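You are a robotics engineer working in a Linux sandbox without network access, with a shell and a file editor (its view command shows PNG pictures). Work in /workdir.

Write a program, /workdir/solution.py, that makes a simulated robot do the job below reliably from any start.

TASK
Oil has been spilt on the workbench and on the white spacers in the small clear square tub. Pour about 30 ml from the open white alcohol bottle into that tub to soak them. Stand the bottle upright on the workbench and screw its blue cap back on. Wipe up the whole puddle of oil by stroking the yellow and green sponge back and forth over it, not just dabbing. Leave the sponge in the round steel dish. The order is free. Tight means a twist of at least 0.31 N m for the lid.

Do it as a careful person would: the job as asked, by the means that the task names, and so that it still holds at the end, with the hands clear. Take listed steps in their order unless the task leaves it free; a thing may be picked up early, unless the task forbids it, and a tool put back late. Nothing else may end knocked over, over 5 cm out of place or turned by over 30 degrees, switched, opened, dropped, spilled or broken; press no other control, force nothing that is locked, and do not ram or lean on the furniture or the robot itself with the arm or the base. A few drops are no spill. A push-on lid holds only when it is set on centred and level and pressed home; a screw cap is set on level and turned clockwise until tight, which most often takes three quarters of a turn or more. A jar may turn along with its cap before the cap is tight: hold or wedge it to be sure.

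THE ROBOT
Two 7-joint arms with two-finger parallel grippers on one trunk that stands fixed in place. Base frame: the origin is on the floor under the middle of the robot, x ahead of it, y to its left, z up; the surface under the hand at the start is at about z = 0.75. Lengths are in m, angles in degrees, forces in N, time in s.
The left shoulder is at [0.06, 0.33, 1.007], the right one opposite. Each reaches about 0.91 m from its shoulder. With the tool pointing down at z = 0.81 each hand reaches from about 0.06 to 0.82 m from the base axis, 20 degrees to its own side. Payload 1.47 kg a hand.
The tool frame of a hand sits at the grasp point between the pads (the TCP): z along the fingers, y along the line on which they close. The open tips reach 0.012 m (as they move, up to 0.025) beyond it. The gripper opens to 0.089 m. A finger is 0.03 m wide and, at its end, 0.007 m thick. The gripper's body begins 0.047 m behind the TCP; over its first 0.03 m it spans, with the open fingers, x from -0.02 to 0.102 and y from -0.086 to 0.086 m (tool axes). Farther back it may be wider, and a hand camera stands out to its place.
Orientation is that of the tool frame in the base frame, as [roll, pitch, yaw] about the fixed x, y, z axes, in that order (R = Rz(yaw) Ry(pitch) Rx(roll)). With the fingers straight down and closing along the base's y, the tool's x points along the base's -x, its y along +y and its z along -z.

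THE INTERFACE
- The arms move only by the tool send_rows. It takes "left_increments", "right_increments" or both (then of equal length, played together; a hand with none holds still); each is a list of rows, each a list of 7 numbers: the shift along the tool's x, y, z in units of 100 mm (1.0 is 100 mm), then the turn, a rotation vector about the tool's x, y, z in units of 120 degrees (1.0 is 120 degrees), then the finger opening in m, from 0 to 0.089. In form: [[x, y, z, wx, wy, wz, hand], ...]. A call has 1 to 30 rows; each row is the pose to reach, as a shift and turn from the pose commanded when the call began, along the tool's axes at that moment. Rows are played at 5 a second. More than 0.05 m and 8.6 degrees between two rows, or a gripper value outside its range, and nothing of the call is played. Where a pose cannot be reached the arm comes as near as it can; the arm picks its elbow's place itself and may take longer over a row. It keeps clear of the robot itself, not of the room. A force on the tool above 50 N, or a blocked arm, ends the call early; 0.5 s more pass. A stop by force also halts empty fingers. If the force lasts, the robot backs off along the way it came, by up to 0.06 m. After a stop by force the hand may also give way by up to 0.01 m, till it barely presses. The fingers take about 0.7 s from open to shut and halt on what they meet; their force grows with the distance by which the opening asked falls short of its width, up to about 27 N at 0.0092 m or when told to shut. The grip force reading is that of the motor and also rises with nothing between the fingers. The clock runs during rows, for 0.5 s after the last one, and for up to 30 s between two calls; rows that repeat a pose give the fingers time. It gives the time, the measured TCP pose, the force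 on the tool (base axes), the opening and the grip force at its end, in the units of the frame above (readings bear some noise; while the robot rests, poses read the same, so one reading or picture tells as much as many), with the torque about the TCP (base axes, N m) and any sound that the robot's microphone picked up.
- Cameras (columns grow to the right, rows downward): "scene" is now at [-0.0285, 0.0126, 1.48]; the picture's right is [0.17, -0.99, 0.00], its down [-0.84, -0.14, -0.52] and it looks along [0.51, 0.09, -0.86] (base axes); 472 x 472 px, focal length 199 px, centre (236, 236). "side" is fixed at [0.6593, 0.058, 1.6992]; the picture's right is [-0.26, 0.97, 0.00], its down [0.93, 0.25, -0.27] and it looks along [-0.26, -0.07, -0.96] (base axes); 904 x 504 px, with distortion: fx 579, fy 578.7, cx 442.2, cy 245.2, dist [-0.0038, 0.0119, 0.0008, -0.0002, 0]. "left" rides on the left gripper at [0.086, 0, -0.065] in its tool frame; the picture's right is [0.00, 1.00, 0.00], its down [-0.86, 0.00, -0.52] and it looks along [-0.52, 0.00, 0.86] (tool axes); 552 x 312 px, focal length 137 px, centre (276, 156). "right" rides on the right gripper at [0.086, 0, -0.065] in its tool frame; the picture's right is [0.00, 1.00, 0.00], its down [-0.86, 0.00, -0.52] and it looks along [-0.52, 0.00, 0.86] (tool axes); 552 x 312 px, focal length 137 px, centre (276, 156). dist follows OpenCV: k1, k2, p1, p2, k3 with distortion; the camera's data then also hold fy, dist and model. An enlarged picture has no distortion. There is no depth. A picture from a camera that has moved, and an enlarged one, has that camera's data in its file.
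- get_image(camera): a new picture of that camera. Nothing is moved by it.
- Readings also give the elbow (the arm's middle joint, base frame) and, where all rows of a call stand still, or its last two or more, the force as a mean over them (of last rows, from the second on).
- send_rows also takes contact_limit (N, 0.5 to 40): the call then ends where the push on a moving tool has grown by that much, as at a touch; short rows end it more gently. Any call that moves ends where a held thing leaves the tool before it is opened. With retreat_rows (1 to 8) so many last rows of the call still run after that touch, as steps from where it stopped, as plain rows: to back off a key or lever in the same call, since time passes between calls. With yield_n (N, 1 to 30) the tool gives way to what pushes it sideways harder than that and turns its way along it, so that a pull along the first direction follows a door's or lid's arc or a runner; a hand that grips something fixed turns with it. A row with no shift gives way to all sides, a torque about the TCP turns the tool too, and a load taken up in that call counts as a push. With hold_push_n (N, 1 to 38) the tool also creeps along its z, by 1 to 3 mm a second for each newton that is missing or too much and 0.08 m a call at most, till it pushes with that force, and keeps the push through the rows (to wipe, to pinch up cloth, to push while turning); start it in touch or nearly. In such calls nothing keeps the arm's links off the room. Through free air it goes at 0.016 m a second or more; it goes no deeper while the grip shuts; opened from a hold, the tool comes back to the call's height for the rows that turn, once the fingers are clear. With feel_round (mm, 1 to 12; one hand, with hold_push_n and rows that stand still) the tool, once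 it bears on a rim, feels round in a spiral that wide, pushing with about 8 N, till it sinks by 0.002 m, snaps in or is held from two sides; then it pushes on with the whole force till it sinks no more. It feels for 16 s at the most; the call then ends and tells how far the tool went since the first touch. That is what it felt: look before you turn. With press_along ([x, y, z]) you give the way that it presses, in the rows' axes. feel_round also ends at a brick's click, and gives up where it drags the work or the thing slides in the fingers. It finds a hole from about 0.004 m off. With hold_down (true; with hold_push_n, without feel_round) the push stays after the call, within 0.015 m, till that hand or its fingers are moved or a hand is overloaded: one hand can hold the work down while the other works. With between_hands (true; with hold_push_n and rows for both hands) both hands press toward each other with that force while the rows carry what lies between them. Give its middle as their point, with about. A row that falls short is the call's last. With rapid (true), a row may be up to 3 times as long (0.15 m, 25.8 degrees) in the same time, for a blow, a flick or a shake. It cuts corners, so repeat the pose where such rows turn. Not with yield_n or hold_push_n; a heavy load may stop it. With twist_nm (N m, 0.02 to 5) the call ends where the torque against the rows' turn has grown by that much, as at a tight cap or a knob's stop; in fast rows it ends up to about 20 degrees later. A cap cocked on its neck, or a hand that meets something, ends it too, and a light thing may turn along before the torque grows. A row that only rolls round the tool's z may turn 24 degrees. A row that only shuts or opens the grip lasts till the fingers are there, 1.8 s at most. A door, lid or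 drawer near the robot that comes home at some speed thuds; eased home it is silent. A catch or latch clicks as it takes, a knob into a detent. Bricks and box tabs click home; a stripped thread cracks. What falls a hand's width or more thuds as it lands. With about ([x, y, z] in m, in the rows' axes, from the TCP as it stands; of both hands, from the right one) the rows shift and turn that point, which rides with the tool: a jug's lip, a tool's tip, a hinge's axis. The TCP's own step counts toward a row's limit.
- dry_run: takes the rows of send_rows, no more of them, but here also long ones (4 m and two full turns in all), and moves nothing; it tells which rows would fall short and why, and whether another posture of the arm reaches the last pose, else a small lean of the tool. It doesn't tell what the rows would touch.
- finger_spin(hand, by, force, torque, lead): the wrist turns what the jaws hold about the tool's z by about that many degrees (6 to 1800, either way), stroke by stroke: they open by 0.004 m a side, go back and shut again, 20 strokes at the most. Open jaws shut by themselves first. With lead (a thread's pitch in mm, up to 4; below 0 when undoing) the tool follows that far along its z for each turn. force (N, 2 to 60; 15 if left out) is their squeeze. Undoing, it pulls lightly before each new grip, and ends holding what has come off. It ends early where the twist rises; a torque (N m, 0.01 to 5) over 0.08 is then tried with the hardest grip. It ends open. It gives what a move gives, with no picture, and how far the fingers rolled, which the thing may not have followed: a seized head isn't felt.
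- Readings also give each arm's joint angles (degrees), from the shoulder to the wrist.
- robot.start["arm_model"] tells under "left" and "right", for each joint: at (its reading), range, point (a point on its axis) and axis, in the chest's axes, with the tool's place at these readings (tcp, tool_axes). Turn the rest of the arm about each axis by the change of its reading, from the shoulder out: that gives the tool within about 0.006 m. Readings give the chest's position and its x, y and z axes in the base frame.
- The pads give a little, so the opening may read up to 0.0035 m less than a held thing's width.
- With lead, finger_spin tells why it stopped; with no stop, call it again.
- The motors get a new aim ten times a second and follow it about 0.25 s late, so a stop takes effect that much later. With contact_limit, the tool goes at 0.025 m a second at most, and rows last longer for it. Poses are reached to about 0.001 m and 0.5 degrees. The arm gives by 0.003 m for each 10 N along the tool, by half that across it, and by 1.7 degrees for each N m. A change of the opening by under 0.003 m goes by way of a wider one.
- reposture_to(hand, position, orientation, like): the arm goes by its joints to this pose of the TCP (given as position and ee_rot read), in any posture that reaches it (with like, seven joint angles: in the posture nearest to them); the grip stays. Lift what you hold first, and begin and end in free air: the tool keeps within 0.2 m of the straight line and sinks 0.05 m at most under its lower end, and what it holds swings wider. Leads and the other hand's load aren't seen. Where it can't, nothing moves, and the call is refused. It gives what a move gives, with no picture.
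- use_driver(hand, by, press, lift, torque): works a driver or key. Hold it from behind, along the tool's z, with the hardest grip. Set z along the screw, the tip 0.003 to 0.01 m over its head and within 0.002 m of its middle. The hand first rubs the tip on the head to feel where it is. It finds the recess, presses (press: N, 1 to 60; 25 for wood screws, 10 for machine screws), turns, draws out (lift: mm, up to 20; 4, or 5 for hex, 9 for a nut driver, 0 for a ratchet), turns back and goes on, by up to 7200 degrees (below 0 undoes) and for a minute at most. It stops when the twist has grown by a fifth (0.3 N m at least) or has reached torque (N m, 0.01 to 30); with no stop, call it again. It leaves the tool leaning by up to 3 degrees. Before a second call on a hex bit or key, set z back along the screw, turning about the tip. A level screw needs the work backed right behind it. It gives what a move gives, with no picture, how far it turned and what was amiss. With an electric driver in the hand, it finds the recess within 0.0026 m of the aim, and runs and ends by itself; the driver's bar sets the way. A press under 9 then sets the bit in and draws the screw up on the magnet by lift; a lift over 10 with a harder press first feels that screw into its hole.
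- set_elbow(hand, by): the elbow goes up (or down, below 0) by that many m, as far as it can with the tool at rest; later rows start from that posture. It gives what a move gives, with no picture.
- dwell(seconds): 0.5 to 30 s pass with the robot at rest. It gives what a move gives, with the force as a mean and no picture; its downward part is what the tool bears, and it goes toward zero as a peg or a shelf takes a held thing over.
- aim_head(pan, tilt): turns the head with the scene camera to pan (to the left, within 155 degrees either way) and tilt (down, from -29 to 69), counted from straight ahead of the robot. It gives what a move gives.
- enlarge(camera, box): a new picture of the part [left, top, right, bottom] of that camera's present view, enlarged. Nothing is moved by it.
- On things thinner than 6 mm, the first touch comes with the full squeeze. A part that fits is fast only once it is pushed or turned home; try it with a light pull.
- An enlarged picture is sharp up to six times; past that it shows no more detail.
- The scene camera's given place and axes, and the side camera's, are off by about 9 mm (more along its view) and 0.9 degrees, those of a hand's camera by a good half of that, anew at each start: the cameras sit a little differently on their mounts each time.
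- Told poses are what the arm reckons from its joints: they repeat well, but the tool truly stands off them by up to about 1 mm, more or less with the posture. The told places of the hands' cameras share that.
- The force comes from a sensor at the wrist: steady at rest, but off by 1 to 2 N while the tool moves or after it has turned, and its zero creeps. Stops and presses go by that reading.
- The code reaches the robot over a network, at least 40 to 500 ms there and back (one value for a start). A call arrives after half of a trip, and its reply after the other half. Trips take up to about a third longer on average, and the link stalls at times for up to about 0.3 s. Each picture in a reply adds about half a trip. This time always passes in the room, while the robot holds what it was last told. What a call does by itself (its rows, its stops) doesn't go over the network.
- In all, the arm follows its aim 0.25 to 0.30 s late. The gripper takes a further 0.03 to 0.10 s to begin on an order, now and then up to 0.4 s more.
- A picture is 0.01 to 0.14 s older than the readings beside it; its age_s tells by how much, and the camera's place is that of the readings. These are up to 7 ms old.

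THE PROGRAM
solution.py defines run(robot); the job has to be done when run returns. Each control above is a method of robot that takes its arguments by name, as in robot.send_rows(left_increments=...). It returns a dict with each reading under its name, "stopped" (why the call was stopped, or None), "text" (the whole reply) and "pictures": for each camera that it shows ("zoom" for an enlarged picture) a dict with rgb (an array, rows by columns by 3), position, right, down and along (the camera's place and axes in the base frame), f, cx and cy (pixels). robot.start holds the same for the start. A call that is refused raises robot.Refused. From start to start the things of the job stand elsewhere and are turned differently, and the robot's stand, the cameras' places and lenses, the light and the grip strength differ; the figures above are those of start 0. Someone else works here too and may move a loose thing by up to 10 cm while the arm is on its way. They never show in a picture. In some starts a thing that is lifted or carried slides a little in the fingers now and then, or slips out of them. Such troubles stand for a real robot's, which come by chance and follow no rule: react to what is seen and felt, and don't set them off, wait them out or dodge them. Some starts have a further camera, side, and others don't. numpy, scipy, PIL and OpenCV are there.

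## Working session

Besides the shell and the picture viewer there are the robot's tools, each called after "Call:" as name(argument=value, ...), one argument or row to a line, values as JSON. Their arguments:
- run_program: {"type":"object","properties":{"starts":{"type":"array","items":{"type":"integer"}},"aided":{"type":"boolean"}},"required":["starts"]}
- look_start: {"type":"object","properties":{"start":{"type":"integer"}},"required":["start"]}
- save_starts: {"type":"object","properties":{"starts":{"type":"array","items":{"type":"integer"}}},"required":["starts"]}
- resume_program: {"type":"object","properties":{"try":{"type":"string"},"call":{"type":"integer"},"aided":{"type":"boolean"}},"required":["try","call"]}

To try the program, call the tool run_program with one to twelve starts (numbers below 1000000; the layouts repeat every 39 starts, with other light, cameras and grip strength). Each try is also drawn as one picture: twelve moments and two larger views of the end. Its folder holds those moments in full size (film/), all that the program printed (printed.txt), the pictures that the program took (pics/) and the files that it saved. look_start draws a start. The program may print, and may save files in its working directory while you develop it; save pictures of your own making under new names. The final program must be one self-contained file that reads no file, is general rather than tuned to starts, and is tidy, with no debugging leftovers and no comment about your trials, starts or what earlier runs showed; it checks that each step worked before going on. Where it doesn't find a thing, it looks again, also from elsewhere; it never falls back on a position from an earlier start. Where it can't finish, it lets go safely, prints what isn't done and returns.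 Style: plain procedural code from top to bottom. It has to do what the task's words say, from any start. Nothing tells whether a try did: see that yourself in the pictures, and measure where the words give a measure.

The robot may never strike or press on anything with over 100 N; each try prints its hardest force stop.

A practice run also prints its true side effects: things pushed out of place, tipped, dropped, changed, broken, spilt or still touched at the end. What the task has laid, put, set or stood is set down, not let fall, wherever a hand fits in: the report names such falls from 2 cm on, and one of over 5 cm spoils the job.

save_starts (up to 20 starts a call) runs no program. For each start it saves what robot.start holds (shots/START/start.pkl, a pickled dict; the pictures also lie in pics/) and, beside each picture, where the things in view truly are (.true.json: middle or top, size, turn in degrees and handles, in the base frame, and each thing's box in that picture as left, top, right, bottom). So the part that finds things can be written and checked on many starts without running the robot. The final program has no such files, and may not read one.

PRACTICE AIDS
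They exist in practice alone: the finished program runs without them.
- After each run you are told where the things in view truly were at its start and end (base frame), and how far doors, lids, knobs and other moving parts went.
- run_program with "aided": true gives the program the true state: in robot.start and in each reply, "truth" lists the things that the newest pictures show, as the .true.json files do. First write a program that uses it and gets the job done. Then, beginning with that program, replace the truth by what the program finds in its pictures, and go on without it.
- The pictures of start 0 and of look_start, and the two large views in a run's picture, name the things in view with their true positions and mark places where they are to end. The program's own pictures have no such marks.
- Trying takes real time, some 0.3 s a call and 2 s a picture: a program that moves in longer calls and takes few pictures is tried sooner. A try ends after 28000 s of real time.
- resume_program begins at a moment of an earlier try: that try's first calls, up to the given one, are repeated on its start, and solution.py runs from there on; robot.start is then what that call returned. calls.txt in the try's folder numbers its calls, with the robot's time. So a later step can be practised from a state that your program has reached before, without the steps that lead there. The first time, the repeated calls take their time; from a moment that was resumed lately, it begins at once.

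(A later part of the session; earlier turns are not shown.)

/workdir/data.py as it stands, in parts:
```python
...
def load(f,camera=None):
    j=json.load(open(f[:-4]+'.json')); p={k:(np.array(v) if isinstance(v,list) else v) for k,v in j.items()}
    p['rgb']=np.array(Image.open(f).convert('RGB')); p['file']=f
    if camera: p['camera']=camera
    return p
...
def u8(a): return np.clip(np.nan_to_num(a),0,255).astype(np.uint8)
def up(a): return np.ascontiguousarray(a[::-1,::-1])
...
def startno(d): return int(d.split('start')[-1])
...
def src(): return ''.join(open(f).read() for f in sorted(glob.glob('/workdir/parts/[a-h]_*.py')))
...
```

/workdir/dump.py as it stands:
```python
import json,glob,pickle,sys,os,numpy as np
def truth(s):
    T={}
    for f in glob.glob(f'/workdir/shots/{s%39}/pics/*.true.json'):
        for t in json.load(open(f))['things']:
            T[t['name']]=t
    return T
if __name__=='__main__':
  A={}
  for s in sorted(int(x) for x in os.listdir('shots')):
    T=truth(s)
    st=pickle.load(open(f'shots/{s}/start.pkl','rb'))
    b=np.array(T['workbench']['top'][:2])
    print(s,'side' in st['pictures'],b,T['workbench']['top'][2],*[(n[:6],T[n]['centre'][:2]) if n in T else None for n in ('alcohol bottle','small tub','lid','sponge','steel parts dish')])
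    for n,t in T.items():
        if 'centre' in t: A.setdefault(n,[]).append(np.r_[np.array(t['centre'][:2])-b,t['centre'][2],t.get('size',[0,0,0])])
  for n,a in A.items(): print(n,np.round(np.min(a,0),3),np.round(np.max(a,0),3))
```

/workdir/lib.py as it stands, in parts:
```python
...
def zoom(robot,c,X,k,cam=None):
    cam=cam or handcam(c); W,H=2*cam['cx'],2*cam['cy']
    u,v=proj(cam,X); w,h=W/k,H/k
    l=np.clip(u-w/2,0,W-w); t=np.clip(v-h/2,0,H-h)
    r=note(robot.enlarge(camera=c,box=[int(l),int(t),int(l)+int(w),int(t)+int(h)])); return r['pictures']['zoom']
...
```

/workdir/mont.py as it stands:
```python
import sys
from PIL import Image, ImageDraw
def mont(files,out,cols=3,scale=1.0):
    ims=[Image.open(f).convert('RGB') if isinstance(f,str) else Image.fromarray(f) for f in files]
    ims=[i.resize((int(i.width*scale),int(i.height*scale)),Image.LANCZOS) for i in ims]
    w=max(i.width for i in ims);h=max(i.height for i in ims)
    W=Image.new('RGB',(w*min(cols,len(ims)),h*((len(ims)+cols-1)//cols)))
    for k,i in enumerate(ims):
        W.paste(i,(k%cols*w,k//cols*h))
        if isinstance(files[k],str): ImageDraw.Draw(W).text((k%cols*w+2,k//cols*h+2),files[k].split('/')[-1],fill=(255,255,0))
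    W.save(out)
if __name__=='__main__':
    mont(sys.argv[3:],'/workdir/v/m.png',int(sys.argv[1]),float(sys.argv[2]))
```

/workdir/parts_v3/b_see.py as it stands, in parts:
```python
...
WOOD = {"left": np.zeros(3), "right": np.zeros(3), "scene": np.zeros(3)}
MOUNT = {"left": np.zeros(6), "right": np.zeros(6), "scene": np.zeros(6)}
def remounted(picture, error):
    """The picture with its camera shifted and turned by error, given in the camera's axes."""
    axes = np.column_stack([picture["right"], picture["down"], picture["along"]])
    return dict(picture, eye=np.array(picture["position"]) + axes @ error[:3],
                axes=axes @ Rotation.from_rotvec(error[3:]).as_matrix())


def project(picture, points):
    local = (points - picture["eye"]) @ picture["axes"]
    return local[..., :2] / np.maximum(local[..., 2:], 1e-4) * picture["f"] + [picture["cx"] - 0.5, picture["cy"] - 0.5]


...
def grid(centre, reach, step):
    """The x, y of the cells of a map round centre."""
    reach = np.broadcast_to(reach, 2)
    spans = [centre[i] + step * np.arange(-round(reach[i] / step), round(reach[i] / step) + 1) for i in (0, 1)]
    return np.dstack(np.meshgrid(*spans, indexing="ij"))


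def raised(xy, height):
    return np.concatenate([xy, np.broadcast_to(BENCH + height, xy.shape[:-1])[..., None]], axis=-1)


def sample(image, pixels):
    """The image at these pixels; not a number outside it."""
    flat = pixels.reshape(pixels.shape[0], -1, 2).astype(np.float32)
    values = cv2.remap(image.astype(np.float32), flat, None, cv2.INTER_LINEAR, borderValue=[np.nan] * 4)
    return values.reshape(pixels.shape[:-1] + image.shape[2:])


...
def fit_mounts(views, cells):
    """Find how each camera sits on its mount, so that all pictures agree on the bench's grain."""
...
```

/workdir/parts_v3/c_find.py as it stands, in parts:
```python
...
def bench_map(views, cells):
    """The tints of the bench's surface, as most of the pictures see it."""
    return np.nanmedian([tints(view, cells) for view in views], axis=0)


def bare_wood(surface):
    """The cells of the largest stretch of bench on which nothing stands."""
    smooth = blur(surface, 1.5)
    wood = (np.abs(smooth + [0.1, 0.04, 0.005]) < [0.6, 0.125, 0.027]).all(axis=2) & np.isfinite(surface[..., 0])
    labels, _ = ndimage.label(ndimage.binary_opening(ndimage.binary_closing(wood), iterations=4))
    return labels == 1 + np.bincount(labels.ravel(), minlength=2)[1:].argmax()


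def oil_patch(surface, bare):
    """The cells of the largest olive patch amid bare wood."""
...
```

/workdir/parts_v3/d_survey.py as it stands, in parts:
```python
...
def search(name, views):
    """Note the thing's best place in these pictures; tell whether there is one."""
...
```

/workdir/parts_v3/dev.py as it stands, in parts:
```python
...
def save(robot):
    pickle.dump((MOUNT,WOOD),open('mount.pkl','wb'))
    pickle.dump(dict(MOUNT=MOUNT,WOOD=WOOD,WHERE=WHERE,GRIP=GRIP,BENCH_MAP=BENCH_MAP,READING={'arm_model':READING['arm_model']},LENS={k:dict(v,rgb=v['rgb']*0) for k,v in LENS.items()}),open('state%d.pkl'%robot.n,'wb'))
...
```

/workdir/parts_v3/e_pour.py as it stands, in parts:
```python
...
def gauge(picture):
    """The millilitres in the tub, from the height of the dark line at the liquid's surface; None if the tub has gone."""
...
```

Call:
run_program(
  starts=[5077,5275,5473,5711,5946,6142,6380,6654,6928,7125,7399,7673],
)

```text
start 5077: the program ran to its end; ended at 397 s after 163 calls; force stops 0; side effects: none; picture: runs/043_start5077/film.png
truly, at the start (base frame, m): alcohol bottle middle [0.58, 0.2, 0.824], turned -90.0 degrees; small tub middle [0.58, 0.32, 0.771], turned -90.0 degrees; workbench top [0.82, -0.05, 0.75], turned -90.0 degrees; sponge middle [0.56, -0.1, 0.766]; steel parts dish middle [0.69, -0.07, 0.765], turned -90.0 degrees; nylon spacer middle [0.568, 0.332, 0.76], turned -90.0 degrees; nylon spacer middle [0.568, 0.308, 0.76], turned -90.0 degrees; nylon spacer middle [0.582, 0.32, 0.76], turned -90.0 degrees; lid middle [0.51, 0.14, 0.758], turned -90.0 degrees; checker button middle [0.732, 0.372, 0.768], slid to -0.0 (shut 0.0, open 0.002)
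truly, at the end (base frame, m): alcohol bottle middle [0.496, 0.261, 0.824], turned -86.0 degrees; small tub middle [0.58, 0.32, 0.771], turned -90.0 degrees; workbench top [0.82, -0.05, 0.75], turned -90.0 degrees; sponge middle [0.691, -0.069, 0.779]; steel parts dish middle [0.69, -0.07, 0.765], turned -90.0 degrees; lid middle [0.496, 0.261, 0.894], turned -123.0 degrees; nylon spacer middle [0.568, 0.308, 0.76], turned -90.0 degrees; nylon spacer middle [0.581, 0.32, 0.76], turned -90.0 degrees; nylon spacer middle [0.568, 0.332, 0.76], turned -90.0 degrees; bench scale tare button middle [0.724, 0.18, 0.769], slid to -0.0 (shut 0.0, open 0.002); wire offcut middle [0.735, -0.21, 0.751], turned -69.0 degrees; checker button middle [0.732, 0.372, 0.768], slid to -0.0 (shut 0.0, open 0.002); rotary tool switch middle [0.766, -0.393, 0.79], slid to 0.0 (shut 0.0, open 0.01); green motor driver board middle [0.8, -0.205, 0.775], turned -90.0 degrees; sprung jaw of the board holder middle [0.8, -0.243, 0.769], slid to 0.0038 (shut 0.0, open 0.014); wire offcut middle [0.764, -0.126, 0.751], turned -33.0 degrees
truly, parts that move: checker button slides from 0 (shut) to 2 (open) mm: -0 at the start, -0 to -0 on the way, -0 at the end; rotary tool switch slides from 0 (shut) to 10 (open) mm: 0 at the start, 0 to 0 on the way, 0 at the end; sprung jaw of the board holder slides from 0 (shut) to 14 (open) mm: 3.8 at the start, 3.8 to 3.8 on the way, 3.8 at the end; bench scale tare button slides from 0 (shut) to 2 (open) mm: -0 at the start, -0 to -0 on the way, -0 at the end; charger switch slides from 0 (shut) to 10 (open) mm: 0 at the start, 0 to 0 on the way, 0 at the end; top drawer unit drawer slides from 0 (shut) to 455 (open) mm: 0 at the start, 0 to 0 on the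 way, 0 at the end; brass wool slides from 0 (shut) to 10 (open) mm: -0 at the start, -0 to -0 on the way, -0 at the end

start 5275: the program ran to its end; ended at 382 s after 163 calls; force stops 0; side effects: none; picture: runs/043_start5275/film.png
truly, at the start (base frame, m): alcohol bottle middle [0.58, 0.2, 0.824], turned -90.0 degrees; small tub middle [0.58, 0.32, 0.771], turned -90.0 degrees; workbench top [0.82, -0.05, 0.75], turned -90.0 degrees; sponge middle [0.56, -0.1, 0.766]; steel parts dish middle [0.69, -0.07, 0.765], turned -90.0 degrees; nylon spacer middle [0.568, 0.332, 0.76], turned -90.0 degrees; nylon spacer middle [0.568, 0.308, 0.76], turned -90.0 degrees; nylon spacer middle [0.582, 0.32, 0.76], turned -90.0 degrees; lid middle [0.51, 0.14, 0.758], turned -90.0 degrees; wire offcut middle [0.764, -0.126, 0.751], turned -33.0 degrees; green motor driver board middle [0.8, -0.205, 0.775], turned -90.0 degrees; bench scale tare button middle [0.724, 0.18, 0.769], slid to -0.0 (shut 0.0, open 0.002); board holder middle [0.8, -0.205, 0.763], turned -90.0 degrees; iron cord middle [0.817, 0.04, 0.757]; sprung jaw of the board holder middle [0.8, -0.243, 0.769], slid to 0.0038 (shut 0.0, open 0.014); pack checker middle [0.766, 0.372, 0.769], turned -90.0 degrees
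truly, at the end (base frame, m): alcohol bottle middle [0.496, 0.248, 0.824], turned -88.0 degrees; small tub middle [0.58, 0.32, 0.771], turned -90.0 degrees; workbench top [0.82, -0.05, 0.75], turned -90.0 degrees; sponge middle [0.692, -0.07, 0.779]; steel parts dish middle [0.691, -0.071, 0.765], turned -90.0 degrees; lid middle [0.496, 0.248, 0.894], turned -125.0 degrees; nylon spacer middle [0.568, 0.308, 0.76], turned -90.0 degrees; nylon spacer middle [0.582, 0.32, 0.76], turned -90.0 degrees; nylon spacer middle [0.568, 0.332, 0.76], turned -90.0 degrees; bench scale tare button middle [0.724, 0.18, 0.769], slid to -0.0 (shut 0.0, open 0.002); checker button middle [0.732, 0.372, 0.768], slid to -0.0 (shut 0.0, open 0.002); rotary tool switch middle [0.766, -0.393, 0.79], slid to 0.0 (shut 0.0, open 0.01); green motor driver board middle [0.8, -0.205, 0.775], turned -90.0 degrees; sprung jaw of the board holder middle [0.8, -0.243, 0.769], slid to 0.0038 (shut 0.0, open 0.014); pack checker middle [0.766, 0.372, 0.769], turned -90.0 degrees; wire offcut middle [0.764, -0.126, 0.751], turned -33.0 degrees
truly, parts that move: bench scale tare button slides from 0 (shut) to 2 (open) mm: -0 at the start, -0 to -0 on the way, -0 at the end; sprung jaw of the board holder slides from 0 (shut) to 14 (open) mm: 3.8 at the start, 3.8 to 3.8 on the way, 3.8 at the end; rotary tool switch slides from 0 (shut) to 10 (open) mm: 0 at the start, 0 to 0 on the way, 0 at the end; checker button slides from 0 (shut) to 2 (open) mm: -0 at the start, -0 to -0 on the way, -0 at the end; top drawer unit drawer slides from 0 (shut) to 455 (open) mm: 0 at the start, 0 to 0 on the way, 0 at the end; charger switch slides from 0 (shut) to 10 (open) mm: 0 at the start, 0 to 0 on the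 way, 0 at the end; brass wool slides from 0 (shut) to 10 (open) mm: -0 at the start, -0 to -0 on the way, -0 at the end

start 5473: the program ran to its end; ended at 437 s after 173 calls; force stops 0; side effects: none; picture: runs/043_start5473/film.png
truly, at the start (base frame, m): alcohol bottle middle [0.495, 0.09, 0.824], turned 110.0 degrees; small tub middle [0.455, 0.249, 0.771], turned -118.0 degrees; workbench top [0.67, -0.15, 0.75], turned -90.0 degrees; sponge middle [0.402, -0.375, 0.766]; steel parts dish middle [0.434, -0.251, 0.765], turned 90.0 degrees; nylon spacer middle [0.439, 0.244, 0.76], turned -118.0 degrees; nylon spacer middle [0.457, 0.248, 0.76], turned -118.0 degrees; nylon spacer middle [0.45, 0.265, 0.76], turned -118.0 degrees; lid middle [0.36, 0.04, 0.758], turned -90.0 degrees; green motor driver board middle [0.65, -0.305, 0.775], turned -90.0 degrees; board holder middle [0.65, -0.305, 0.763], turned -90.0 degrees; sprung jaw of the board holder middle [0.65, -0.343, 0.769], slid to 0.0038 (shut 0.0, open 0.014); iron cord middle [0.667, -0.06, 0.757]; checker button middle [0.582, 0.272, 0.768], slid to -0.0 (shut 0.0, open 0.002); bench scale tare button middle [0.574, 0.08, 0.769], slid to -0.0 (shut 0.0, open 0.002); soldering iron middle [0.771, -0.17, 0.792], turned -90.0 degrees
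truly, at the end (base frame, m): alcohol bottle middle [0.463, 0.394, 0.824], turned 149.0 degrees; small tub middle [0.455, 0.249, 0.771], turned -118.0 degrees; workbench top [0.67, -0.15, 0.75], turned -90.0 degrees; sponge middle [0.435, -0.25, 0.78]; steel parts dish middle [0.434, -0.251, 0.765], turned 90.0 degrees; lid middle [0.463, 0.394, 0.894], turned 65.0 degrees; checker button middle [0.582, 0.272, 0.768], slid to -0.0 (shut 0.0, open 0.002); nylon spacer middle [0.457, 0.248, 0.76], turned -118.0 degrees; nylon spacer middle [0.45, 0.265, 0.76], turned -118.0 degrees; nylon spacer middle [0.439, 0.244, 0.76], turned -118.0 degrees; pack checker middle [0.616, 0.272, 0.769], turned -90.0 degrees; green motor driver board middle [0.65, -0.305, 0.775], turned -90.0 degrees; sprung jaw of the board holder middle [0.65, -0.343, 0.769], slid to 0.0038 (shut 0.0, open 0.014); charger switch middle [0.642, 0.363, 0.772], slid to 0.0 (shut 0.0, open 0.01); board holder middle [0.65, -0.305, 0.763], turned -90.0 degrees; bench scale tare button middle [0.574, 0.08, 0.769], slid to -0.0 (shut 0.0, open 0.002)
truly, parts that move: sprung jaw of the board holder slides from 0 (shut) to 14 (open) mm: 3.8 at the start, 3.8 to 3.8 on the way, 3.8 at the end; checker button slides from 0 (shut) to 2 (open) mm: -0 at the start, -0 to -0 on the way, -0 at the end; bench scale tare button slides from 0 (shut) to 2 (open) mm: -0 at the start, -0 to -0 on the way, -0 at the end; rotary tool switch slides from 0 (shut) to 10 (open) mm: 0 at the start, 0 to 0 on the way, 0 at the end; charger switch slides from 0 (shut) to 10 (open) mm: 0 at the start, 0 to 0 on the way, 0 at the end; top drawer unit drawer slides from 0 (shut) to 455 (open) mm: 0 at the start, 0 to 0 on the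 way, 0 at the end; sanding drum turns from 0 (shut) to 360 (open) degrees: -0 at the start, -0 to -0 on the way, -0 at the end

start 5711: the program ran to its end; ended at 432 s after 183 calls; force stops 0; side effects: none; picture: runs/043_start5711/film.png
truly, at the start (base frame, m): alcohol bottle middle [0.48, 0.05, 0.824], turned -90.0 degrees; small tub middle [0.48, 0.17, 0.771], turned -90.0 degrees; workbench top [0.72, -0.2, 0.75], turned -90.0 degrees; sponge middle [0.46, -0.25, 0.766]; steel parts dish middle [0.59, -0.22, 0.765], turned -90.0 degrees; nylon spacer middle [0.468, 0.158, 0.76], turned -90.0 degrees; nylon spacer middle [0.482, 0.17, 0.76], turned -90.0 degrees; nylon spacer middle [0.468, 0.182, 0.76], turned -90.0 degrees; lid middle [0.41, -0.01, 0.758], turned -90.0 degrees; bench scale tare button middle [0.624, 0.03, 0.769], slid to -0.0 (shut 0.0, open 0.002); pack checker middle [0.666, 0.222, 0.769], turned -90.0 degrees; bench scale middle [0.71, 0.085, 0.759], turned -90.0 degrees; wire offcut middle [0.664, -0.276, 0.751], turned -33.0 degrees; wire offcut middle [0.635, -0.36, 0.751], turned -69.0 degrees; iron cord middle [0.717, -0.11, 0.757]; green motor driver board middle [0.7, -0.355, 0.775], turned -90.0 degrees
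truly, at the end (base frame, m): alcohol bottle middle [0.535, 0.333, 0.824], turned -37.0 degrees; small tub middle [0.48, 0.17, 0.771], turned -90.0 degrees; workbench top [0.72, -0.2, 0.75], turned -90.0 degrees; sponge middle [0.592, -0.22, 0.778]; steel parts dish middle [0.591, -0.221, 0.765], turned -90.0 degrees; lid middle [0.535, 0.333, 0.894], turned 59.0 degrees; checker button middle [0.632, 0.222, 0.768], slid to -0.0 (shut 0.0, open 0.002); nylon spacer middle [0.468, 0.182, 0.76], turned -90.0 degrees; nylon spacer middle [0.482, 0.17, 0.76], turned -90.0 degrees; nylon spacer middle [0.468, 0.158, 0.76], turned -90.0 degrees; pack checker middle [0.666, 0.222, 0.769], turned -90.0 degrees; charger switch middle [0.692, 0.313, 0.772], slid to 0.0 (shut 0.0, open 0.01); wire offcut middle [0.664, -0.276, 0.751], turned -33.0 degrees; wire offcut middle [0.635, -0.36, 0.751], turned -69.0 degrees; green motor driver board middle [0.7, -0.355, 0.775], turned -90.0 degrees; board holder middle [0.7, -0.355, 0.763], turned -90.0 degrees
truly, parts that move: bench scale tare button slides from 0 (shut) to 2 (open) mm: -0 at the start, -0 to -0 on the way, -0 at the end; sprung jaw of the board holder slides from 0 (shut) to 14 (open) mm: 3.8 at the start, 3.8 to 3.8 on the way, 3.8 at the end; checker button slides from 0 (shut) to 2 (open) mm: -0 at the start, -0 to -0 on the way, -0 at the end; charger switch slides from 0 (shut) to 10 (open) mm: 0 at the start, 0 to 0 on the way, 0 at the end; top drawer unit drawer slides from 0 (shut) to 455 (open) mm: 0 at the start, 0 to 0 on the way, 0 at the end

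start 5946: the program ran to its end; ended at 408 s after 176 calls; force stops 0; side effects: none; picture: runs/043_start5946/film.png
truly, at the start (base frame, m): alcohol bottle middle [0.493, 0.112, 0.824], turned -24.0 degrees; small tub middle [0.479, 0.225, 0.771], turned -20.0 degrees; workbench top [0.82, -0.2, 0.75], turned -90.0 degrees; sponge middle [0.56, -0.419, 0.766]; steel parts dish middle [0.601, -0.235, 0.765], turned -77.0 degrees; nylon spacer middle [0.464, 0.218, 0.76], turned -20.0 degrees; nylon spacer middle [0.486, 0.21, 0.76], turned -20.0 degrees; nylon spacer middle [0.48, 0.227, 0.76], turned -20.0 degrees; lid middle [0.51, -0.01, 0.758], turned -90.0 degrees
truly, at the end (base frame, m): alcohol bottle middle [0.607, 0.128, 0.824], turned -20.0 degrees; small tub middle [0.479, 0.225, 0.771], turned -21.0 degrees; workbench top [0.82, -0.2, 0.75], turned -90.0 degrees; sponge middle [0.603, -0.233, 0.779]; steel parts dish middle [0.601, -0.234, 0.765], turned -77.0 degrees; lid middle [0.607, 0.128, 0.894], turned 26.0 degrees; nylon spacer middle [0.479, 0.227, 0.76], turned -20.0 degrees; nylon spacer middle [0.486, 0.21, 0.76], turned -20.0 degrees; nylon spacer middle [0.464, 0.218, 0.76], turned -20.0 degrees; checker button middle [0.732, 0.222, 0.768], slid to -0.0 (shut 0.0, open 0.002); pack checker middle [0.766, 0.222, 0.769], turned -90.0 degrees; charger switch middle [0.792, 0.313, 0.772], slid to 0.0 (shut 0.0, open 0.01); bench scale tare button middle [0.724, 0.03, 0.769], slid to -0.0 (shut 0.0, open 0.002); green motor driver board middle [0.8, -0.355, 0.775], turned -90.0 degrees
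truly, parts that move: sprung jaw of the board holder slides from 0 (shut) to 14 (open) mm: 3.8 at the start, 3.8 to 3.8 on the way, 3.8 at the end; bench scale tare button slides from 0 (shut) to 2 (open) mm: -0 at the start, -0 to -0 on the way, -0 at the end; rotary tool switch slides from 0 (shut) to 10 (open) mm: 0 at the start, 0 to 0 on the way, 0 at the end; checker button slides from 0 (shut) to 2 (open) mm: -0 at the start, -0 to -0 on the way, -0 at the end; charger switch slides from 0 (shut) to 10 (open) mm: 0 at the start, 0 to 0 on the way, 0 at the end; top drawer unit drawer slides from 0 (shut) to 455 (open) mm: 0 at the start, 0 to 0 on the way, 0 at the end; sanding drum turns from 0 (shut) to 360 (open) degrees: -0 at the start, -0 to -0 on the way, -0 at the end

start 6142: the program ran to its end; ended at 423 s after 167 calls; force stops 0; side effects: none; picture: runs/043_start6142/film.png
truly, at the start (base frame, m): alcohol bottle middle [0.617, 0.131, 0.824], turned 101.0 degrees; small tub middle [0.567, 0.351, 0.771], turned -15.0 degrees; workbench top [0.82, -0.15, 0.75], turned -90.0 degrees; sponge middle [0.476, -0.242, 0.766]; steel parts dish middle [0.67, -0.399, 0.765], turned -12.0 degrees; lid middle [0.51, 0.04, 0.758], turned -90.0 degrees; nylon spacer middle [0.552, 0.342, 0.76], turned -15.0 degrees; nylon spacer middle [0.576, 0.336, 0.76], turned -15.0 degrees; nylon spacer middle [0.568, 0.353, 0.76], turned -15.0 degrees; checker button middle [0.732, 0.272, 0.768], slid to -0.0 (shut 0.0, open 0.002); bench scale tare button middle [0.724, 0.08, 0.769], slid to -0.0 (shut 0.0, open 0.002)
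truly, at the end (base frame, m): alcohol bottle middle [0.535, 0.213, 0.824], turned 110.0 degrees; small tub middle [0.567, 0.351, 0.771], turned -15.0 degrees; workbench top [0.82, -0.15, 0.75], turned -90.0 degrees; sponge middle [0.672, -0.399, 0.778]; steel parts dish middle [0.67, -0.4, 0.765], turned -11.0 degrees; lid middle [0.535, 0.213, 0.894], turned 33.0 degrees; nylon spacer middle [0.552, 0.342, 0.76], turned -15.0 degrees; nylon spacer middle [0.575, 0.336, 0.76], turned -15.0 degrees; nylon spacer middle [0.568, 0.353, 0.76], turned -15.0 degrees; checker button middle [0.732, 0.272, 0.768], slid to -0.0 (shut 0.0, open 0.002); wire offcut middle [0.735, -0.31, 0.751], turned -69.0 degrees; bench scale tare button middle [0.724, 0.08, 0.769], slid to -0.0 (shut 0.0, open 0.002); pack checker middle [0.766, 0.272, 0.769], turned -90.0 degrees; green motor driver board middle [0.8, -0.305, 0.775], turned -90.0 degrees; charger switch middle [0.792, 0.363, 0.772], slid to 0.0 (shut 0.0, open 0.01); sprung jaw of the board holder middle [0.8, -0.343, 0.769], slid to 0.0038 (shut 0.0, open 0.014)
truly, parts that move: checker button slides from 0 (shut) to 2 (open) mm: -0 at the start, -0 to -0 on the way, -0 at the end; bench scale tare button slides from 0 (shut) to 2 (open) mm: -0 at the start, -0 to -0 on the way, -0 at the end; sprung jaw of the board holder slides from 0 (shut) to 14 (open) mm: 3.8 at the start, 3.8 to 3.8 on the way, 3.8 at the end; rotary tool switch slides from 0 (shut) to 10 (open) mm: 0 at the start, 0 to 0 on the way, 0 at the end; charger switch slides from 0 (shut) to 10 (open) mm: 0 at the start, 0 to 0 on the way, 0 at the end; top drawer unit drawer slides from 0 (shut) to 455 (open) mm: 0 at the start, 0 to 0 on the way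, 0 at the end; sanding drum turns from 0 (shut) to 360 (open) degrees: -0 at the start, -0 to -0 on the way, -0 at the end

start 6380: the program ran to its end; ended at 412 s after 163 calls; force stops 0; side effects: none; picture: runs/043_start6380/film.png
truly, at the start (base frame, m): alcohol bottle middle [0.459, 0.155, 0.824], turned 167.0 degrees; small tub middle [0.447, 0.376, 0.771], turned 3.0 degrees; workbench top [0.72, -0.15, 0.75], turned -90.0 degrees; sponge middle [0.382, -0.365, 0.766]; steel parts dish middle [0.524, -0.224, 0.765], turned -146.0 degrees; lid middle [0.41, 0.04, 0.758], turned -90.0 degrees; nylon spacer middle [0.436, 0.363, 0.76], turned 3.0 degrees; nylon spacer middle [0.46, 0.365, 0.76], turned 3.0 degrees; nylon spacer middle [0.447, 0.378, 0.76], turned 3.0 degrees
truly, at the end (base frame, m): alcohol bottle middle [0.533, 0.211, 0.824], turned 169.0 degrees; small tub middle [0.447, 0.376, 0.771], turned 3.0 degrees; workbench top [0.72, -0.15, 0.75], turned -90.0 degrees; sponge middle [0.525, -0.222, 0.78]; steel parts dish middle [0.524, -0.224, 0.765], turned -146.0 degrees; lid middle [0.533, 0.211, 0.894], turned 37.0 degrees; checker button middle [0.632, 0.272, 0.768], slid to -0.0 (shut 0.0, open 0.002); pack checker middle [0.666, 0.272, 0.769], turned -90.0 degrees; nylon spacer middle [0.46, 0.364, 0.76], turned 3.0 degrees; nylon spacer middle [0.436, 0.363, 0.76], turned 3.0 degrees; green motor driver board middle [0.7, -0.305, 0.775], turned -90.0 degrees; wire offcut middle [0.664, -0.226, 0.751], turned -33.0 degrees; nylon spacer middle [0.446, 0.378, 0.76], turned 3.0 degrees; bench scale tare button middle [0.624, 0.08, 0.769], slid to -0.0 (shut 0.0, open 0.002); charger switch middle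 [0.692, 0.363, 0.772], slid to 0.0 (shut 0.0, open 0.01); sprung jaw of the board holder middle [0.7, -0.343, 0.769], slid to 0.0038 (shut 0.0, open 0.014)
truly, parts that move: sprung jaw of the board holder slides from 0 (shut) to 14 (open) mm: 3.8 at the start, 3.8 to 3.8 on the way, 3.8 at the end; rotary tool switch slides from 0 (shut) to 10 (open) mm: 0 at the start, 0 to 0 on the way, 0 at the end; checker button slides from 0 (shut) to 2 (open) mm: -0 at the start, -0 to -0 on the way, -0 at the end; bench scale tare button slides from 0 (shut) to 2 (open) mm: -0 at the start, -0 to -0 on the way, -0 at the end; charger switch slides from 0 (shut) to 10 (open) mm: 0 at the start, 0 to 0 on the way, 0 at the end; top drawer unit drawer slides from 0 (shut) to 455 (open) mm: 0 at the start, 0 to 0 on the way, 0 at the end

start 6654: the program ran to its end; ended at 420 s after 167 calls; force stops 0; side effects: none; picture: runs/043_start6654/film.png
truly, at the start (base frame, m): alcohol bottle middle [0.487, 0.266, 0.824], turned -51.0 degrees; small tub middle [0.536, 0.396, 0.771], turned -21.0 degrees; workbench top [0.82, -0.2, 0.75], turned -90.0 degrees; sponge middle [0.499, -0.222, 0.766]; steel parts dish middle [0.674, -0.124, 0.765], turned 75.0 degrees; nylon spacer middle [0.521, 0.389, 0.76], turned -21.0 degrees; nylon spacer middle [0.543, 0.38, 0.76], turned -21.0 degrees; nylon spacer middle [0.537, 0.398, 0.76], turned -21.0 degrees; lid middle [0.51, -0.01, 0.758], turned -90.0 degrees; checker button middle [0.732, 0.222, 0.768], slid to -0.0 (shut 0.0, open 0.002); bench scale tare button middle [0.724, 0.03, 0.769], slid to -0.0 (shut 0.0, open 0.002)
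truly, at the end (base frame, m): alcohol bottle middle [0.534, 0.212, 0.824], turned -62.0 degrees; small tub middle [0.536, 0.396, 0.771], turned -21.0 degrees; workbench top [0.82, -0.2, 0.75], turned -90.0 degrees; sponge middle [0.678, -0.126, 0.789]; steel parts dish middle [0.674, -0.125, 0.765], turned 75.0 degrees; lid middle [0.534, 0.212, 0.894], turned 35.0 degrees; nylon spacer middle [0.543, 0.38, 0.76], turned -21.0 degrees; nylon spacer middle [0.521, 0.389, 0.76], turned -21.0 degrees; nylon spacer middle [0.537, 0.398, 0.76], turned -21.0 degrees; checker button middle [0.732, 0.222, 0.768], slid to -0.0 (shut 0.0, open 0.002); pack checker middle [0.766, 0.222, 0.769], turned -90.0 degrees; charger switch middle [0.792, 0.313, 0.772], slid to 0.0 (shut 0.0, open 0.01); bench scale tare button middle [0.724, 0.03, 0.769], slid to -0.0 (shut 0.0, open 0.002); green motor driver board middle [0.8, -0.355, 0.775], turned -90.0 degrees
truly, parts that move: checker button slides from 0 (shut) to 2 (open) mm: -0 at the start, -0 to -0 on the way, -0 at the end; bench scale tare button slides from 0 (shut) to 2 (open) mm: -0 at the start, -0 to -0 on the way, -0 at the end; sprung jaw of the board holder slides from 0 (shut) to 14 (open) mm: 3.8 at the start, 3.8 to 3.8 on the way, 3.8 at the end; charger switch slides from 0 (shut) to 10 (open) mm: 0 at the start, 0 to 0 on the way, 0 at the end; top drawer unit drawer slides from 0 (shut) to 455 (open) mm: 0 at the start, 0 to 0 on the way, 0 at the end; heat dial turns from 0 (shut) to 180 (open) degrees: 0 at the start, 0 to 0 on the way, 0 at the end

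start 6928: the program ran to its end; ended at 400 s after 178 calls; force stops 0; side effects: none; picture: runs/043_start6928/film.png
truly, at the start (base frame, m): alcohol bottle middle [0.413, 0.341, 0.824], turned 80.0 degrees; small tub middle [0.515, 0.372, 0.771], turned 151.0 degrees; workbench top [0.72, -0.05, 0.75], turned -90.0 degrees; sponge middle [0.38, -0.15, 0.766]; steel parts dish middle [0.523, -0.237, 0.765], turned -88.0 degrees; lid middle [0.41, 0.14, 0.758], turned -90.0 degrees; nylon spacer middle [0.514, 0.37, 0.76], turned 151.0 degrees; nylon spacer middle [0.511, 0.388, 0.76], turned 151.0 degrees; nylon spacer middle [0.531, 0.376, 0.76], turned 151.0 degrees
truly, at the end (base frame, m): alcohol bottle middle [0.523, 0.225, 0.824], turned 51.0 degrees; small tub middle [0.515, 0.372, 0.771], turned 151.0 degrees; workbench top [0.72, -0.05, 0.75], turned -90.0 degrees; sponge middle [0.52, -0.23, 0.787]; steel parts dish middle [0.523, -0.237, 0.765], turned -87.0 degrees; lid middle [0.523, 0.225, 0.894], turned 30.0 degrees; bench scale tare button middle [0.624, 0.18, 0.769], slid to -0.0 (shut 0.0, open 0.002); nylon spacer middle [0.514, 0.37, 0.76], turned 151.0 degrees; wire offcut middle [0.635, -0.21, 0.751], turned -69.0 degrees; nylon spacer middle [0.532, 0.377, 0.76], turned 151.0 degrees; green motor driver board middle [0.7, -0.205, 0.775], turned -90.0 degrees; rotary tool switch middle [0.666, -0.393, 0.79], slid to 0.0 (shut 0.0, open 0.01); nylon spacer middle [0.511, 0.388, 0.76], turned 151.0 degrees; checker button middle [0.632, 0.372, 0.768], slid to -0.0 (shut 0.0, open 0.002); sprung jaw of the board holder middle [0.7, -0.243, 0.769], slid to 0.0038 (shut 0.0, open 0.014); bench scale middle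 [0.71, 0.235, 0.759], turned -90.0 degrees
truly, parts that move: sprung jaw of the board holder slides from 0 (shut) to 14 (open) mm: 3.8 at the start, 3.8 to 3.8 on the way, 3.8 at the end; rotary tool switch slides from 0 (shut) to 10 (open) mm: 0 at the start, 0 to 0 on the way, 0 at the end; sanding drum turns from 0 (shut) to 360 (open) degrees: -0 at the start, -0 to -0 on the way, -0 at the end; bench scale tare button slides from 0 (shut) to 2 (open) mm: -0 at the start, -0 to -0 on the way, -0 at the end; checker button slides from 0 (shut) to 2 (open) mm: -0 at the start, -0 to -0 on the way, -0 at the end; charger switch slides from 0 (shut) to 10 (open) mm: 0 at the start, 0 to 0 on the way, 0 at the end; top drawer unit drawer slides from 0 (shut) to 455 (open) mm: 0 at the start, 0 to 0 on the way, 0 at the end

start 7125: the program ran to its end; ended at 366 s after 165 calls; force stops 0; side effects: none; picture: runs/043_start7125/film.png
truly, at the start (base frame, m): alcohol bottle middle [0.447, 0.121, 0.824], turned -57.0 degrees; small tub middle [0.535, 0.247, 0.771], turned 85.0 degrees; workbench top [0.72, -0.15, 0.75], turned -90.0 degrees; sponge middle [0.455, -0.405, 0.766]; steel parts dish middle [0.559, -0.139, 0.765], turned 85.0 degrees; nylon spacer middle [0.533, 0.247, 0.76], turned 85.0 degrees; nylon spacer middle [0.546, 0.234, 0.76], turned 85.0 degrees; lid middle [0.41, 0.04, 0.758], turned -90.0 degrees; nylon spacer middle [0.548, 0.258, 0.76], turned 85.0 degrees; bench scale tare button middle [0.624, 0.08, 0.769], slid to -0.0 (shut 0.0, open 0.002); checker button middle [0.632, 0.272, 0.768], slid to -0.0 (shut 0.0, open 0.002); pack checker middle [0.666, 0.272, 0.769], turned -90.0 degrees; green motor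 driver board middle [0.7, -0.305, 0.775], turned -90.0 degrees; bench scale middle [0.71, 0.135, 0.759], turned -90.0 degrees; board holder middle [0.7, -0.305, 0.763], turned -90.0 degrees; sprung jaw of the board holder middle [0.7, -0.343, 0.769], slid to 0.0038 (shut 0.0, open 0.014)
truly, at the end (base frame, m): alcohol bottle middle [0.509, 0.138, 0.824], turned -58.0 degrees; small tub middle [0.535, 0.247, 0.771], turned 85.0 degrees; workbench top [0.72, -0.15, 0.75], turned -90.0 degrees; sponge middle [0.561, -0.139, 0.778]; steel parts dish middle [0.56, -0.14, 0.765], turned 85.0 degrees; lid middle [0.509, 0.138, 0.894], turned 24.0 degrees; nylon spacer middle [0.533, 0.247, 0.76], turned 85.0 degrees; nylon spacer middle [0.546, 0.234, 0.76], turned 85.0 degrees; nylon spacer middle [0.548, 0.258, 0.76], turned 85.0 degrees; checker button middle [0.632, 0.272, 0.768], slid to -0.0 (shut 0.0, open 0.002); pack checker middle [0.666, 0.272, 0.769], turned -90.0 degrees; green motor driver board middle [0.7, -0.305, 0.775], turned -90.0 degrees; bench scale tare button middle [0.624, 0.08, 0.769], slid to -0.0 (shut 0.0, open 0.002); sprung jaw of the board holder middle [0.7, -0.343, 0.769], slid to 0.0038 (shut 0.0, open 0.014); charger switch middle [0.692, 0.363, 0.772], slid to 0.0 (shut 0.0, open 0.01); board holder middle [0.7, -0.305, 0.763], turned -90.0 degrees
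truly, parts that move: bench scale tare button slides from 0 (shut) to 2 (open) mm: -0 at the start, -0 to -0 on the way, -0 at the end; checker button slides from 0 (shut) to 2 (open) mm: -0 at the start, -0 to -0 on the way, -0 at the end; sprung jaw of the board holder slides from 0 (shut) to 14 (open) mm: 3.8 at the start, 3.8 to 3.8 on the way, 3.8 at the end; rotary tool switch slides from 0 (shut) to 10 (open) mm: 0 at the start, 0 to 0 on the way, 0 at the end; charger switch slides from 0 (shut) to 10 (open) mm: 0 at the start, 0 to 0 on the way, 0 at the end; sanding drum turns from 0 (shut) to 360 (open) degrees: -0 at the start, -0 to -0 on the way, -0 at the end; heat dial turns from 0 (shut) to 180 (open) degrees: 0 at the start, 0 to 0 on the way, 0 at the end; brass wool slides from 0 (shut) to 10 (open) mm: -0 at the start, -0 to -0 on the way, -0 at the end

start 7399: the program ran to its end; ended at 386 s after 175 calls; force stops 0; side effects: none; picture: runs/043_start7399/film.png
truly, at the start (base frame, m): alcohol bottle middle [0.626, 0.066, 0.824], turned -166.0 degrees; small tub middle [0.608, 0.385, 0.771], turned 46.0 degrees; workbench top [0.77, -0.05, 0.75], turned -90.0 degrees; sponge middle [0.479, -0.164, 0.766]; steel parts dish middle [0.64, -0.07, 0.765], turned -90.0 degrees; lid middle [0.46, 0.14, 0.758], turned -90.0 degrees; nylon spacer middle [0.608, 0.368, 0.76], turned 46.0 degrees; nylon spacer middle [0.607, 0.386, 0.76], turned 46.0 degrees; bench scale tare button middle [0.674, 0.18, 0.769], slid to -0.0 (shut 0.0, open 0.002); nylon spacer middle [0.625, 0.385, 0.76], turned 46.0 degrees
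truly, at the end (base frame, m): alcohol bottle middle [0.536, 0.235, 0.824], turned -158.0 degrees; small tub middle [0.608, 0.385, 0.771], turned 46.0 degrees; workbench top [0.77, -0.05, 0.75], turned -90.0 degrees; sponge middle [0.642, -0.069, 0.778]; steel parts dish middle [0.641, -0.07, 0.765], turned -90.0 degrees; lid middle [0.536, 0.235, 0.894], turned -96.0 degrees; bench scale tare button middle [0.674, 0.18, 0.769], slid to -0.0 (shut 0.0, open 0.002); nylon spacer middle [0.608, 0.368, 0.76], turned 46.0 degrees; nylon spacer middle [0.606, 0.386, 0.76], turned 46.0 degrees; nylon spacer middle [0.625, 0.385, 0.76], turned 46.0 degrees; wire offcut middle [0.685, -0.21, 0.751], turned -69.0 degrees; checker button middle [0.682, 0.372, 0.768], slid to -0.0 (shut 0.0, open 0.002); rotary tool switch middle [0.716, -0.393, 0.79], slid to 0.0 (shut 0.0, open 0.01); green motor driver board middle [0.75, -0.205, 0.775], turned -90.0 degrees; sprung jaw of the board holder middle [0.75, -0.243, 0.769], slid to 0.0038 (shut 0.0, open 0.014); bench scale middle [0.76, 0.235, 0.759], turned -90.0 degrees
truly, parts that move: bench scale tare button slides from 0 (shut) to 2 (open) mm: -0 at the start, -0 to -0 on the way, -0 at the end; rotary tool switch slides from 0 (shut) to 10 (open) mm: 0 at the start, 0 to 0 on the way, 0 at the end; sprung jaw of the board holder slides from 0 (shut) to 14 (open) mm: 3.8 at the start, 3.8 to 3.8 on the way, 3.8 at the end; brass insert slides from 0 (shut) to 6 (open) mm: 0 at the start, 0 to 0 on the way, 0 at the end; checker button slides from 0 (shut) to 2 (open) mm: -0 at the start, -0 to -0 on the way, -0 at the end; heat dial turns from 0 (shut) to 180 (open) degrees: 0 at the start, 0 to 0 on the way, 0 at the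 end; charger switch slides from 0 (shut) to 10 (open) mm: 0 at the start, 0 to 0 on the way, 0 at the end

start 7673: the program ran to its end; ended at 514 s after 212 calls; force stops 0; side effects: none; picture: runs/043_start7673/film.png
truly, at the start (base frame, m): alcohol bottle middle [0.537, 0.129, 0.824], turned -42.0 degrees; small tub middle [0.517, 0.308, 0.771], turned 44.0 degrees; workbench top [0.72, -0.2, 0.75], turned -90.0 degrees; sponge middle [0.443, -0.24, 0.766]; steel parts dish middle [0.5, -0.379, 0.765], turned 93.0 degrees; lid middle [0.41, -0.01, 0.758], turned -90.0 degrees; nylon spacer middle [0.517, 0.291, 0.76], turned 44.0 degrees; nylon spacer middle [0.516, 0.309, 0.76], turned 44.0 degrees; bench scale tare button middle [0.624, 0.03, 0.769], slid to -0.0 (shut 0.0, open 0.002); nylon spacer middle [0.534, 0.308, 0.76], turned 44.0 degrees; iron cord middle [0.717, -0.11, 0.757]; green motor driver board middle [0.7, -0.355, 0.775], turned -90.0 degrees; board holder middle [0.7, -0.355, 0.763], turned -90.0 degrees; checker button middle [0.632, 0.222, 0.768], slid to -0.0 (shut 0.0, open 0.002); sprung jaw of the board holder middle [0.7, -0.393, 0.769], slid to 0.0038 (shut 0.0, open 0.014)
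truly, at the end (base frame, m): alcohol bottle middle [0.53, 0.172, 0.824], turned -44.0 degrees; small tub middle [0.517, 0.308, 0.771], turned 44.0 degrees; workbench top [0.72, -0.2, 0.75], turned -90.0 degrees; sponge middle [0.501, -0.378, 0.778]; steel parts dish middle [0.5, -0.379, 0.765], turned 93.0 degrees; lid middle [0.53, 0.172, 0.894], turned 28.0 degrees; nylon spacer middle [0.517, 0.291, 0.76], turned 44.0 degrees; nylon spacer middle [0.534, 0.308, 0.76], turned 44.0 degrees; nylon spacer middle [0.516, 0.309, 0.76], turned 44.0 degrees; checker button middle [0.632, 0.222, 0.768], slid to -0.0 (shut 0.0, open 0.002); pack checker middle [0.666, 0.222, 0.769], turned -90.0 degrees; charger switch middle [0.692, 0.313, 0.772], slid to 0.0 (shut 0.0, open 0.01); wire offcut middle [0.664, -0.276, 0.751], turned -33.0 degrees; wire offcut middle [0.635, -0.36, 0.751], turned -69.0 degrees; green motor driver board middle [0.7, -0.355, 0.775], turned -90.0 degrees; board holder middle [0.7, -0.355, 0.763], turned -90.0 degrees
truly, parts that move: bench scale tare button slides from 0 (shut) to 2 (open) mm: -0 at the start, -0 to -0 on the way, -0 at the end; checker button slides from 0 (shut) to 2 (open) mm: -0 at the start, -0 to -0 on the way, -0 at the end; sprung jaw of the board holder slides from 0 (shut) to 14 (open) mm: 3.8 at the start, 3.8 to 3.8 on the way, 3.8 at the end; rotary tool switch slides from 0 (shut) to 10 (open) mm: 0 at the start, 0 to 0 on the way, 0 at the end; charger switch slides from 0 (shut) to 10 (open) mm: 0 at the start, 0 to 0 on the way, 0 at the end; top drawer unit drawer slides from 0 (shut) to 455 (open) mm: 0 at the start, 0 to 0 on the way, 0 at the end; sanding drum turns from 0 (shut) to 360 (open) degrees: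 -0 at the start, -0 to -0 on the way, -0 at the end
```

```bash
cd /workdir; cp solution.py solution_v043.py; wc -c runs/043_*/printed.txt | tail -1; ls runs/043_start5077 runs/043_start5077/film; ls runs/043_start5077/pics | tr '\n' ' ' | cut -c1-600; echo; cut -c1-260 runs/043_start5077/calls.txt | sed -n '92,104p'; cat data.py; cat runs/043_start5077/pics/$(ls runs/043_start5077/pics | grep json | sed -n 25p) | head -c 900
```

```text
0 total
runs/043_start5077:
calls.txt
film
film.png
pics
printed.txt
solution.py

runs/043_start5077/film:
00_0s.png
01_12s.png
02_60s.png
03_87s.png
04_105s.png
05_124s.png
06_151s.png
07_185s.png
08_222s.png
09_284s.png
10_340s.png
11_397s.png
000_left.json 000_left.png 000_right.json 000_right.png 000_scene.json 000_scene.png 000_side.json 000_side.png 002_scene.json 002_scene.png 006_zoom.json 006_zoom.png 008_zoom.json 008_zoom.png 010_zoom.json 010_zoom.png 011_zoom.json 011_zoom.png 014_zoom.json 014_zoom.png 015_zoom.json 015_zoom.png 016_zoom.json 016_zoom.png 017_zoom.json 017_zoom.png 018_zoom.json 018_zoom.png 022_zoom.json 022_zoom.png 026_zoom.json 026_zoom.png 029_zoom.json 029_zoom.png 036_zoom.json 036_zoom.png 038_zoom.json 038_zoom.png 042_zoom.json 042_zoom.png 043_zoom.json 043_zoom.png 046_zoom.json 046_zoom.png 

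92 213.7 s send_rows
93 215.0 s send_rows
94 216.1 s send_rows
95 217.2 s send_rows
96 218.6 s send_rows
97 220.1 s send_rows
98 221.7 s send_rows
99 223.7 s send_rows
100 225.4 s send_rows
101 229.6 s reposture_to
102 229.8 s enlarge
103 233.2 s reposture_to
104 235.9 s send_rows
import glob,json,numpy as np,pickle,os
from PIL import Image
from dump import truth
from mont import mont
np.set_printoptions(precision=4,suppress=True,linewidth=200)
def load(f,camera=None):
    j=json.load(open(f[:-4]+'.json')); p={k:(np.array(v) if isinstance(v,list) else v) for k,v in j.items()}
    p['rgb']=np.array(Image.open(f).convert('RGB')); p['file']=f
    if camera: p['camera']=camera
    return p
def survey(d):
    fs=[f for f in sorted(glob.glob(d+'/pics/*.png')) if 'zoom' in f][:9]
    return [load(f,c) for f,c in zip(fs,'left right left right left right scene scene scene'.split())]
def u8(a): return np.clip(np.nan_to_num(a),0,255).astype(np.uint8)
def up(a): return np.ascontiguousarray(a[::-1,::-1])
def calibrated(d,env):
    V=survey(d); f=d+'/mount.pkl'
    M=env['MOUNT']
    if os.path.exists(f): a,b=pickle.load(open(f,'rb')); M.update(a); env['WOOD'].update(b)
    else:
        for k in M: M[k]=np.zeros(6)
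        print(d,env['fit_mounts']([v for v in V if 'zoom' in v['file']],env['grid']((0.55,0),(0.3,0.6),0.0012)))
        pickle.dump((dict(M),dict(env['WOOD'])),open(f,'wb'))
    return [env['remounted'](v,M[v['camera']]) for v in V]

NAMES={'bottle':'alcohol bottle','tub':'small tub','cap':'lid','sponge':'sponge','dish':'steel parts dish'}
def startno(d): return int(d.split('start')[-1])
def zooms(d,env):
    """all enlarged pictures of a logged run: (call number, picture)"""
    import re
    a,b=pickle.load(open(d+'/mount.pkl','rb'))[:2]; env['MOUNT'].update(a); env['WOOD'].update(b)
    calls=[re.match(r"#(\d+) enlarge \{'camera': '(\w+)'",l) for l in open(d+'/log.txt')]; calls=[(int(m[1]),m[2]) for m in calls if m]
    fs=sorted(glob.glob(d+'/pics/*zoom.png'))
    return [(n,env['remounted'](load(f,c),a[c])) for (n,c),f in zip(calls,fs)]
def src(): return ''.join(open(f).read() for f in sorted(glob.glob('/workdir/parts/[a-h]_*.py')))
import warnings; warnings.simplefilter('ignore')
def gauged(d,env):
    """(picture, tub, amount, shift) of each gauge call"""
    import re
    Z=dict(zooms(d,env)); out=[]
    for l in open(d+'/log.txt'):
        m=re.match(r'#(\d+)',l)
        if m: n=int(m[1])
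        m=re.match(r'  spot tub \w+ \S+ \S+ \[(.*)\] (\S+)',l)
        if m: tub=np.array(m[1].split(),float),float(m[2])
        m=re.match(r'  gauge (\S+) (\S+) (\S+) \[\[(.*)\]\]',l)
        if m: out.append((Z[n],tub,float(m[1]),np.array(m[4].split(),float)))
    return out
{"position": [0.6135, 0.3202, 0.8743], "right": [0.0026, -1.0, -0.0013], "down": [-0.6741, -0.0027, 0.7386], "along": [-0.7386, -0.0011, -0.6741], "f": 136.7, "cx": 276.0, "cy": 156.0, "age_s": 0.116}
```

```bash
cd /workdir; cat > chk.py <<'EOF'
from data import *
import sys,re
def log(*a): pass
exec(src())
rows=[]
for d in sys.argv[1:]:
    fs=sorted(glob.glob(d+'/pics/*zoom.png')); T=truth(startno(d)%39)
    V=[load(f,c) for f,c in zip(fs,'left right left right scene scene scene left right'.split())]
    for k in MOUNT: MOUNT[k]=np.zeros(6); WOOD[k]=np.zeros(3)
    if os.path.exists(d+'/mount.pkl'): a,b=pickle.load(open(d+'/mount.pkl','rb')); MOUNT.update(a); WOOD.update(b)
    else: fit_mounts(V,grid((0.55,0),(0.3,0.6),0.0012)); pickle.dump((dict(MOUNT),dict(WOOD)),open(d+'/mount.pkl','wb'))
    V=[remounted(v,MOUNT[v['camera']]) for v in V]
    cells=grid((0.55,0.06),(0.27,0.64),0.002); s=bench_map(V,cells); oil=cells[oil_patch(s,bare_wood(s))]
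    P=[load(f) for f in fs[9:]]
    search('tub',V[4:])
    W=[p for p in P if p['along'][1]>0.25 and p['position'][2]<0.94 and abs(p['along'][2]+0.875)<0.02]
    g=remounted(dict(W[-1],camera='right'),MOUNT['right']); ml=gauge(g)
    k=max(i for i,p in enumerate(P) if p['position'][2]>1.3)
    sc=remounted(dict(P[k],camera='scene'),MOUNT['scene']); lf=remounted(dict(P[k+1],camera='left'),MOUNT['left'])
    c=grid(oil.mean(0),0.1,0.001)[:200,:200]
    def ortho(p): return up(u8(sample(p['rgb'],project(p,raised(c,0.0)))))
    before=max(V[4:7],key=lambda p:(ortho(p).sum(2)>0).sum())
    def sq(p): h,w=p['rgb'].shape[:2]; return cv2.resize(p['rgb'][:,(w-h)//2:(w+h)//2],(200,200),interpolation=cv2.INTER_AREA)
    def lit(a): return u8(a*min(2,95/a.mean()))
    row=np.hstack([lit(x) for x in (cv2.resize(g['rgb'],(354,200),interpolation=cv2.INTER_AREA),ortho(before),ortho(sc),ortho(lf),sq(P[k-2]),sq(P[-1]))]).copy()
    cv2.putText(row,'%d: %.1f ml'%(startno(d),ml),(2,14),0,0.5,(255,255,0)); rows.append(row); print(d,'%.1f'%ml,len(W),len(oil))
Image.fromarray(np.vstack(rows[:6])).save('v/m.png')
if rows[6:]: Image.fromarray(np.vstack(rows[6:])).save('v/m2.png')
EOF
python3 chk.py runs/043_*
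```

```text
Traceback (most recent call last):
  File "/workdir/chk.py", line 26, in <module>
    cv2.putText(row,'%d: %.1f ml'%(startno(d),ml),(2,14),0,0.5,(255,255,0)); rows.append(row); print(d,'%.1f'%ml,len(W),len(oil))
                    ~~~~~~~~~~~~~^~~~~~~~~~~~~~~~
TypeError: must be real number, not NoneType
```

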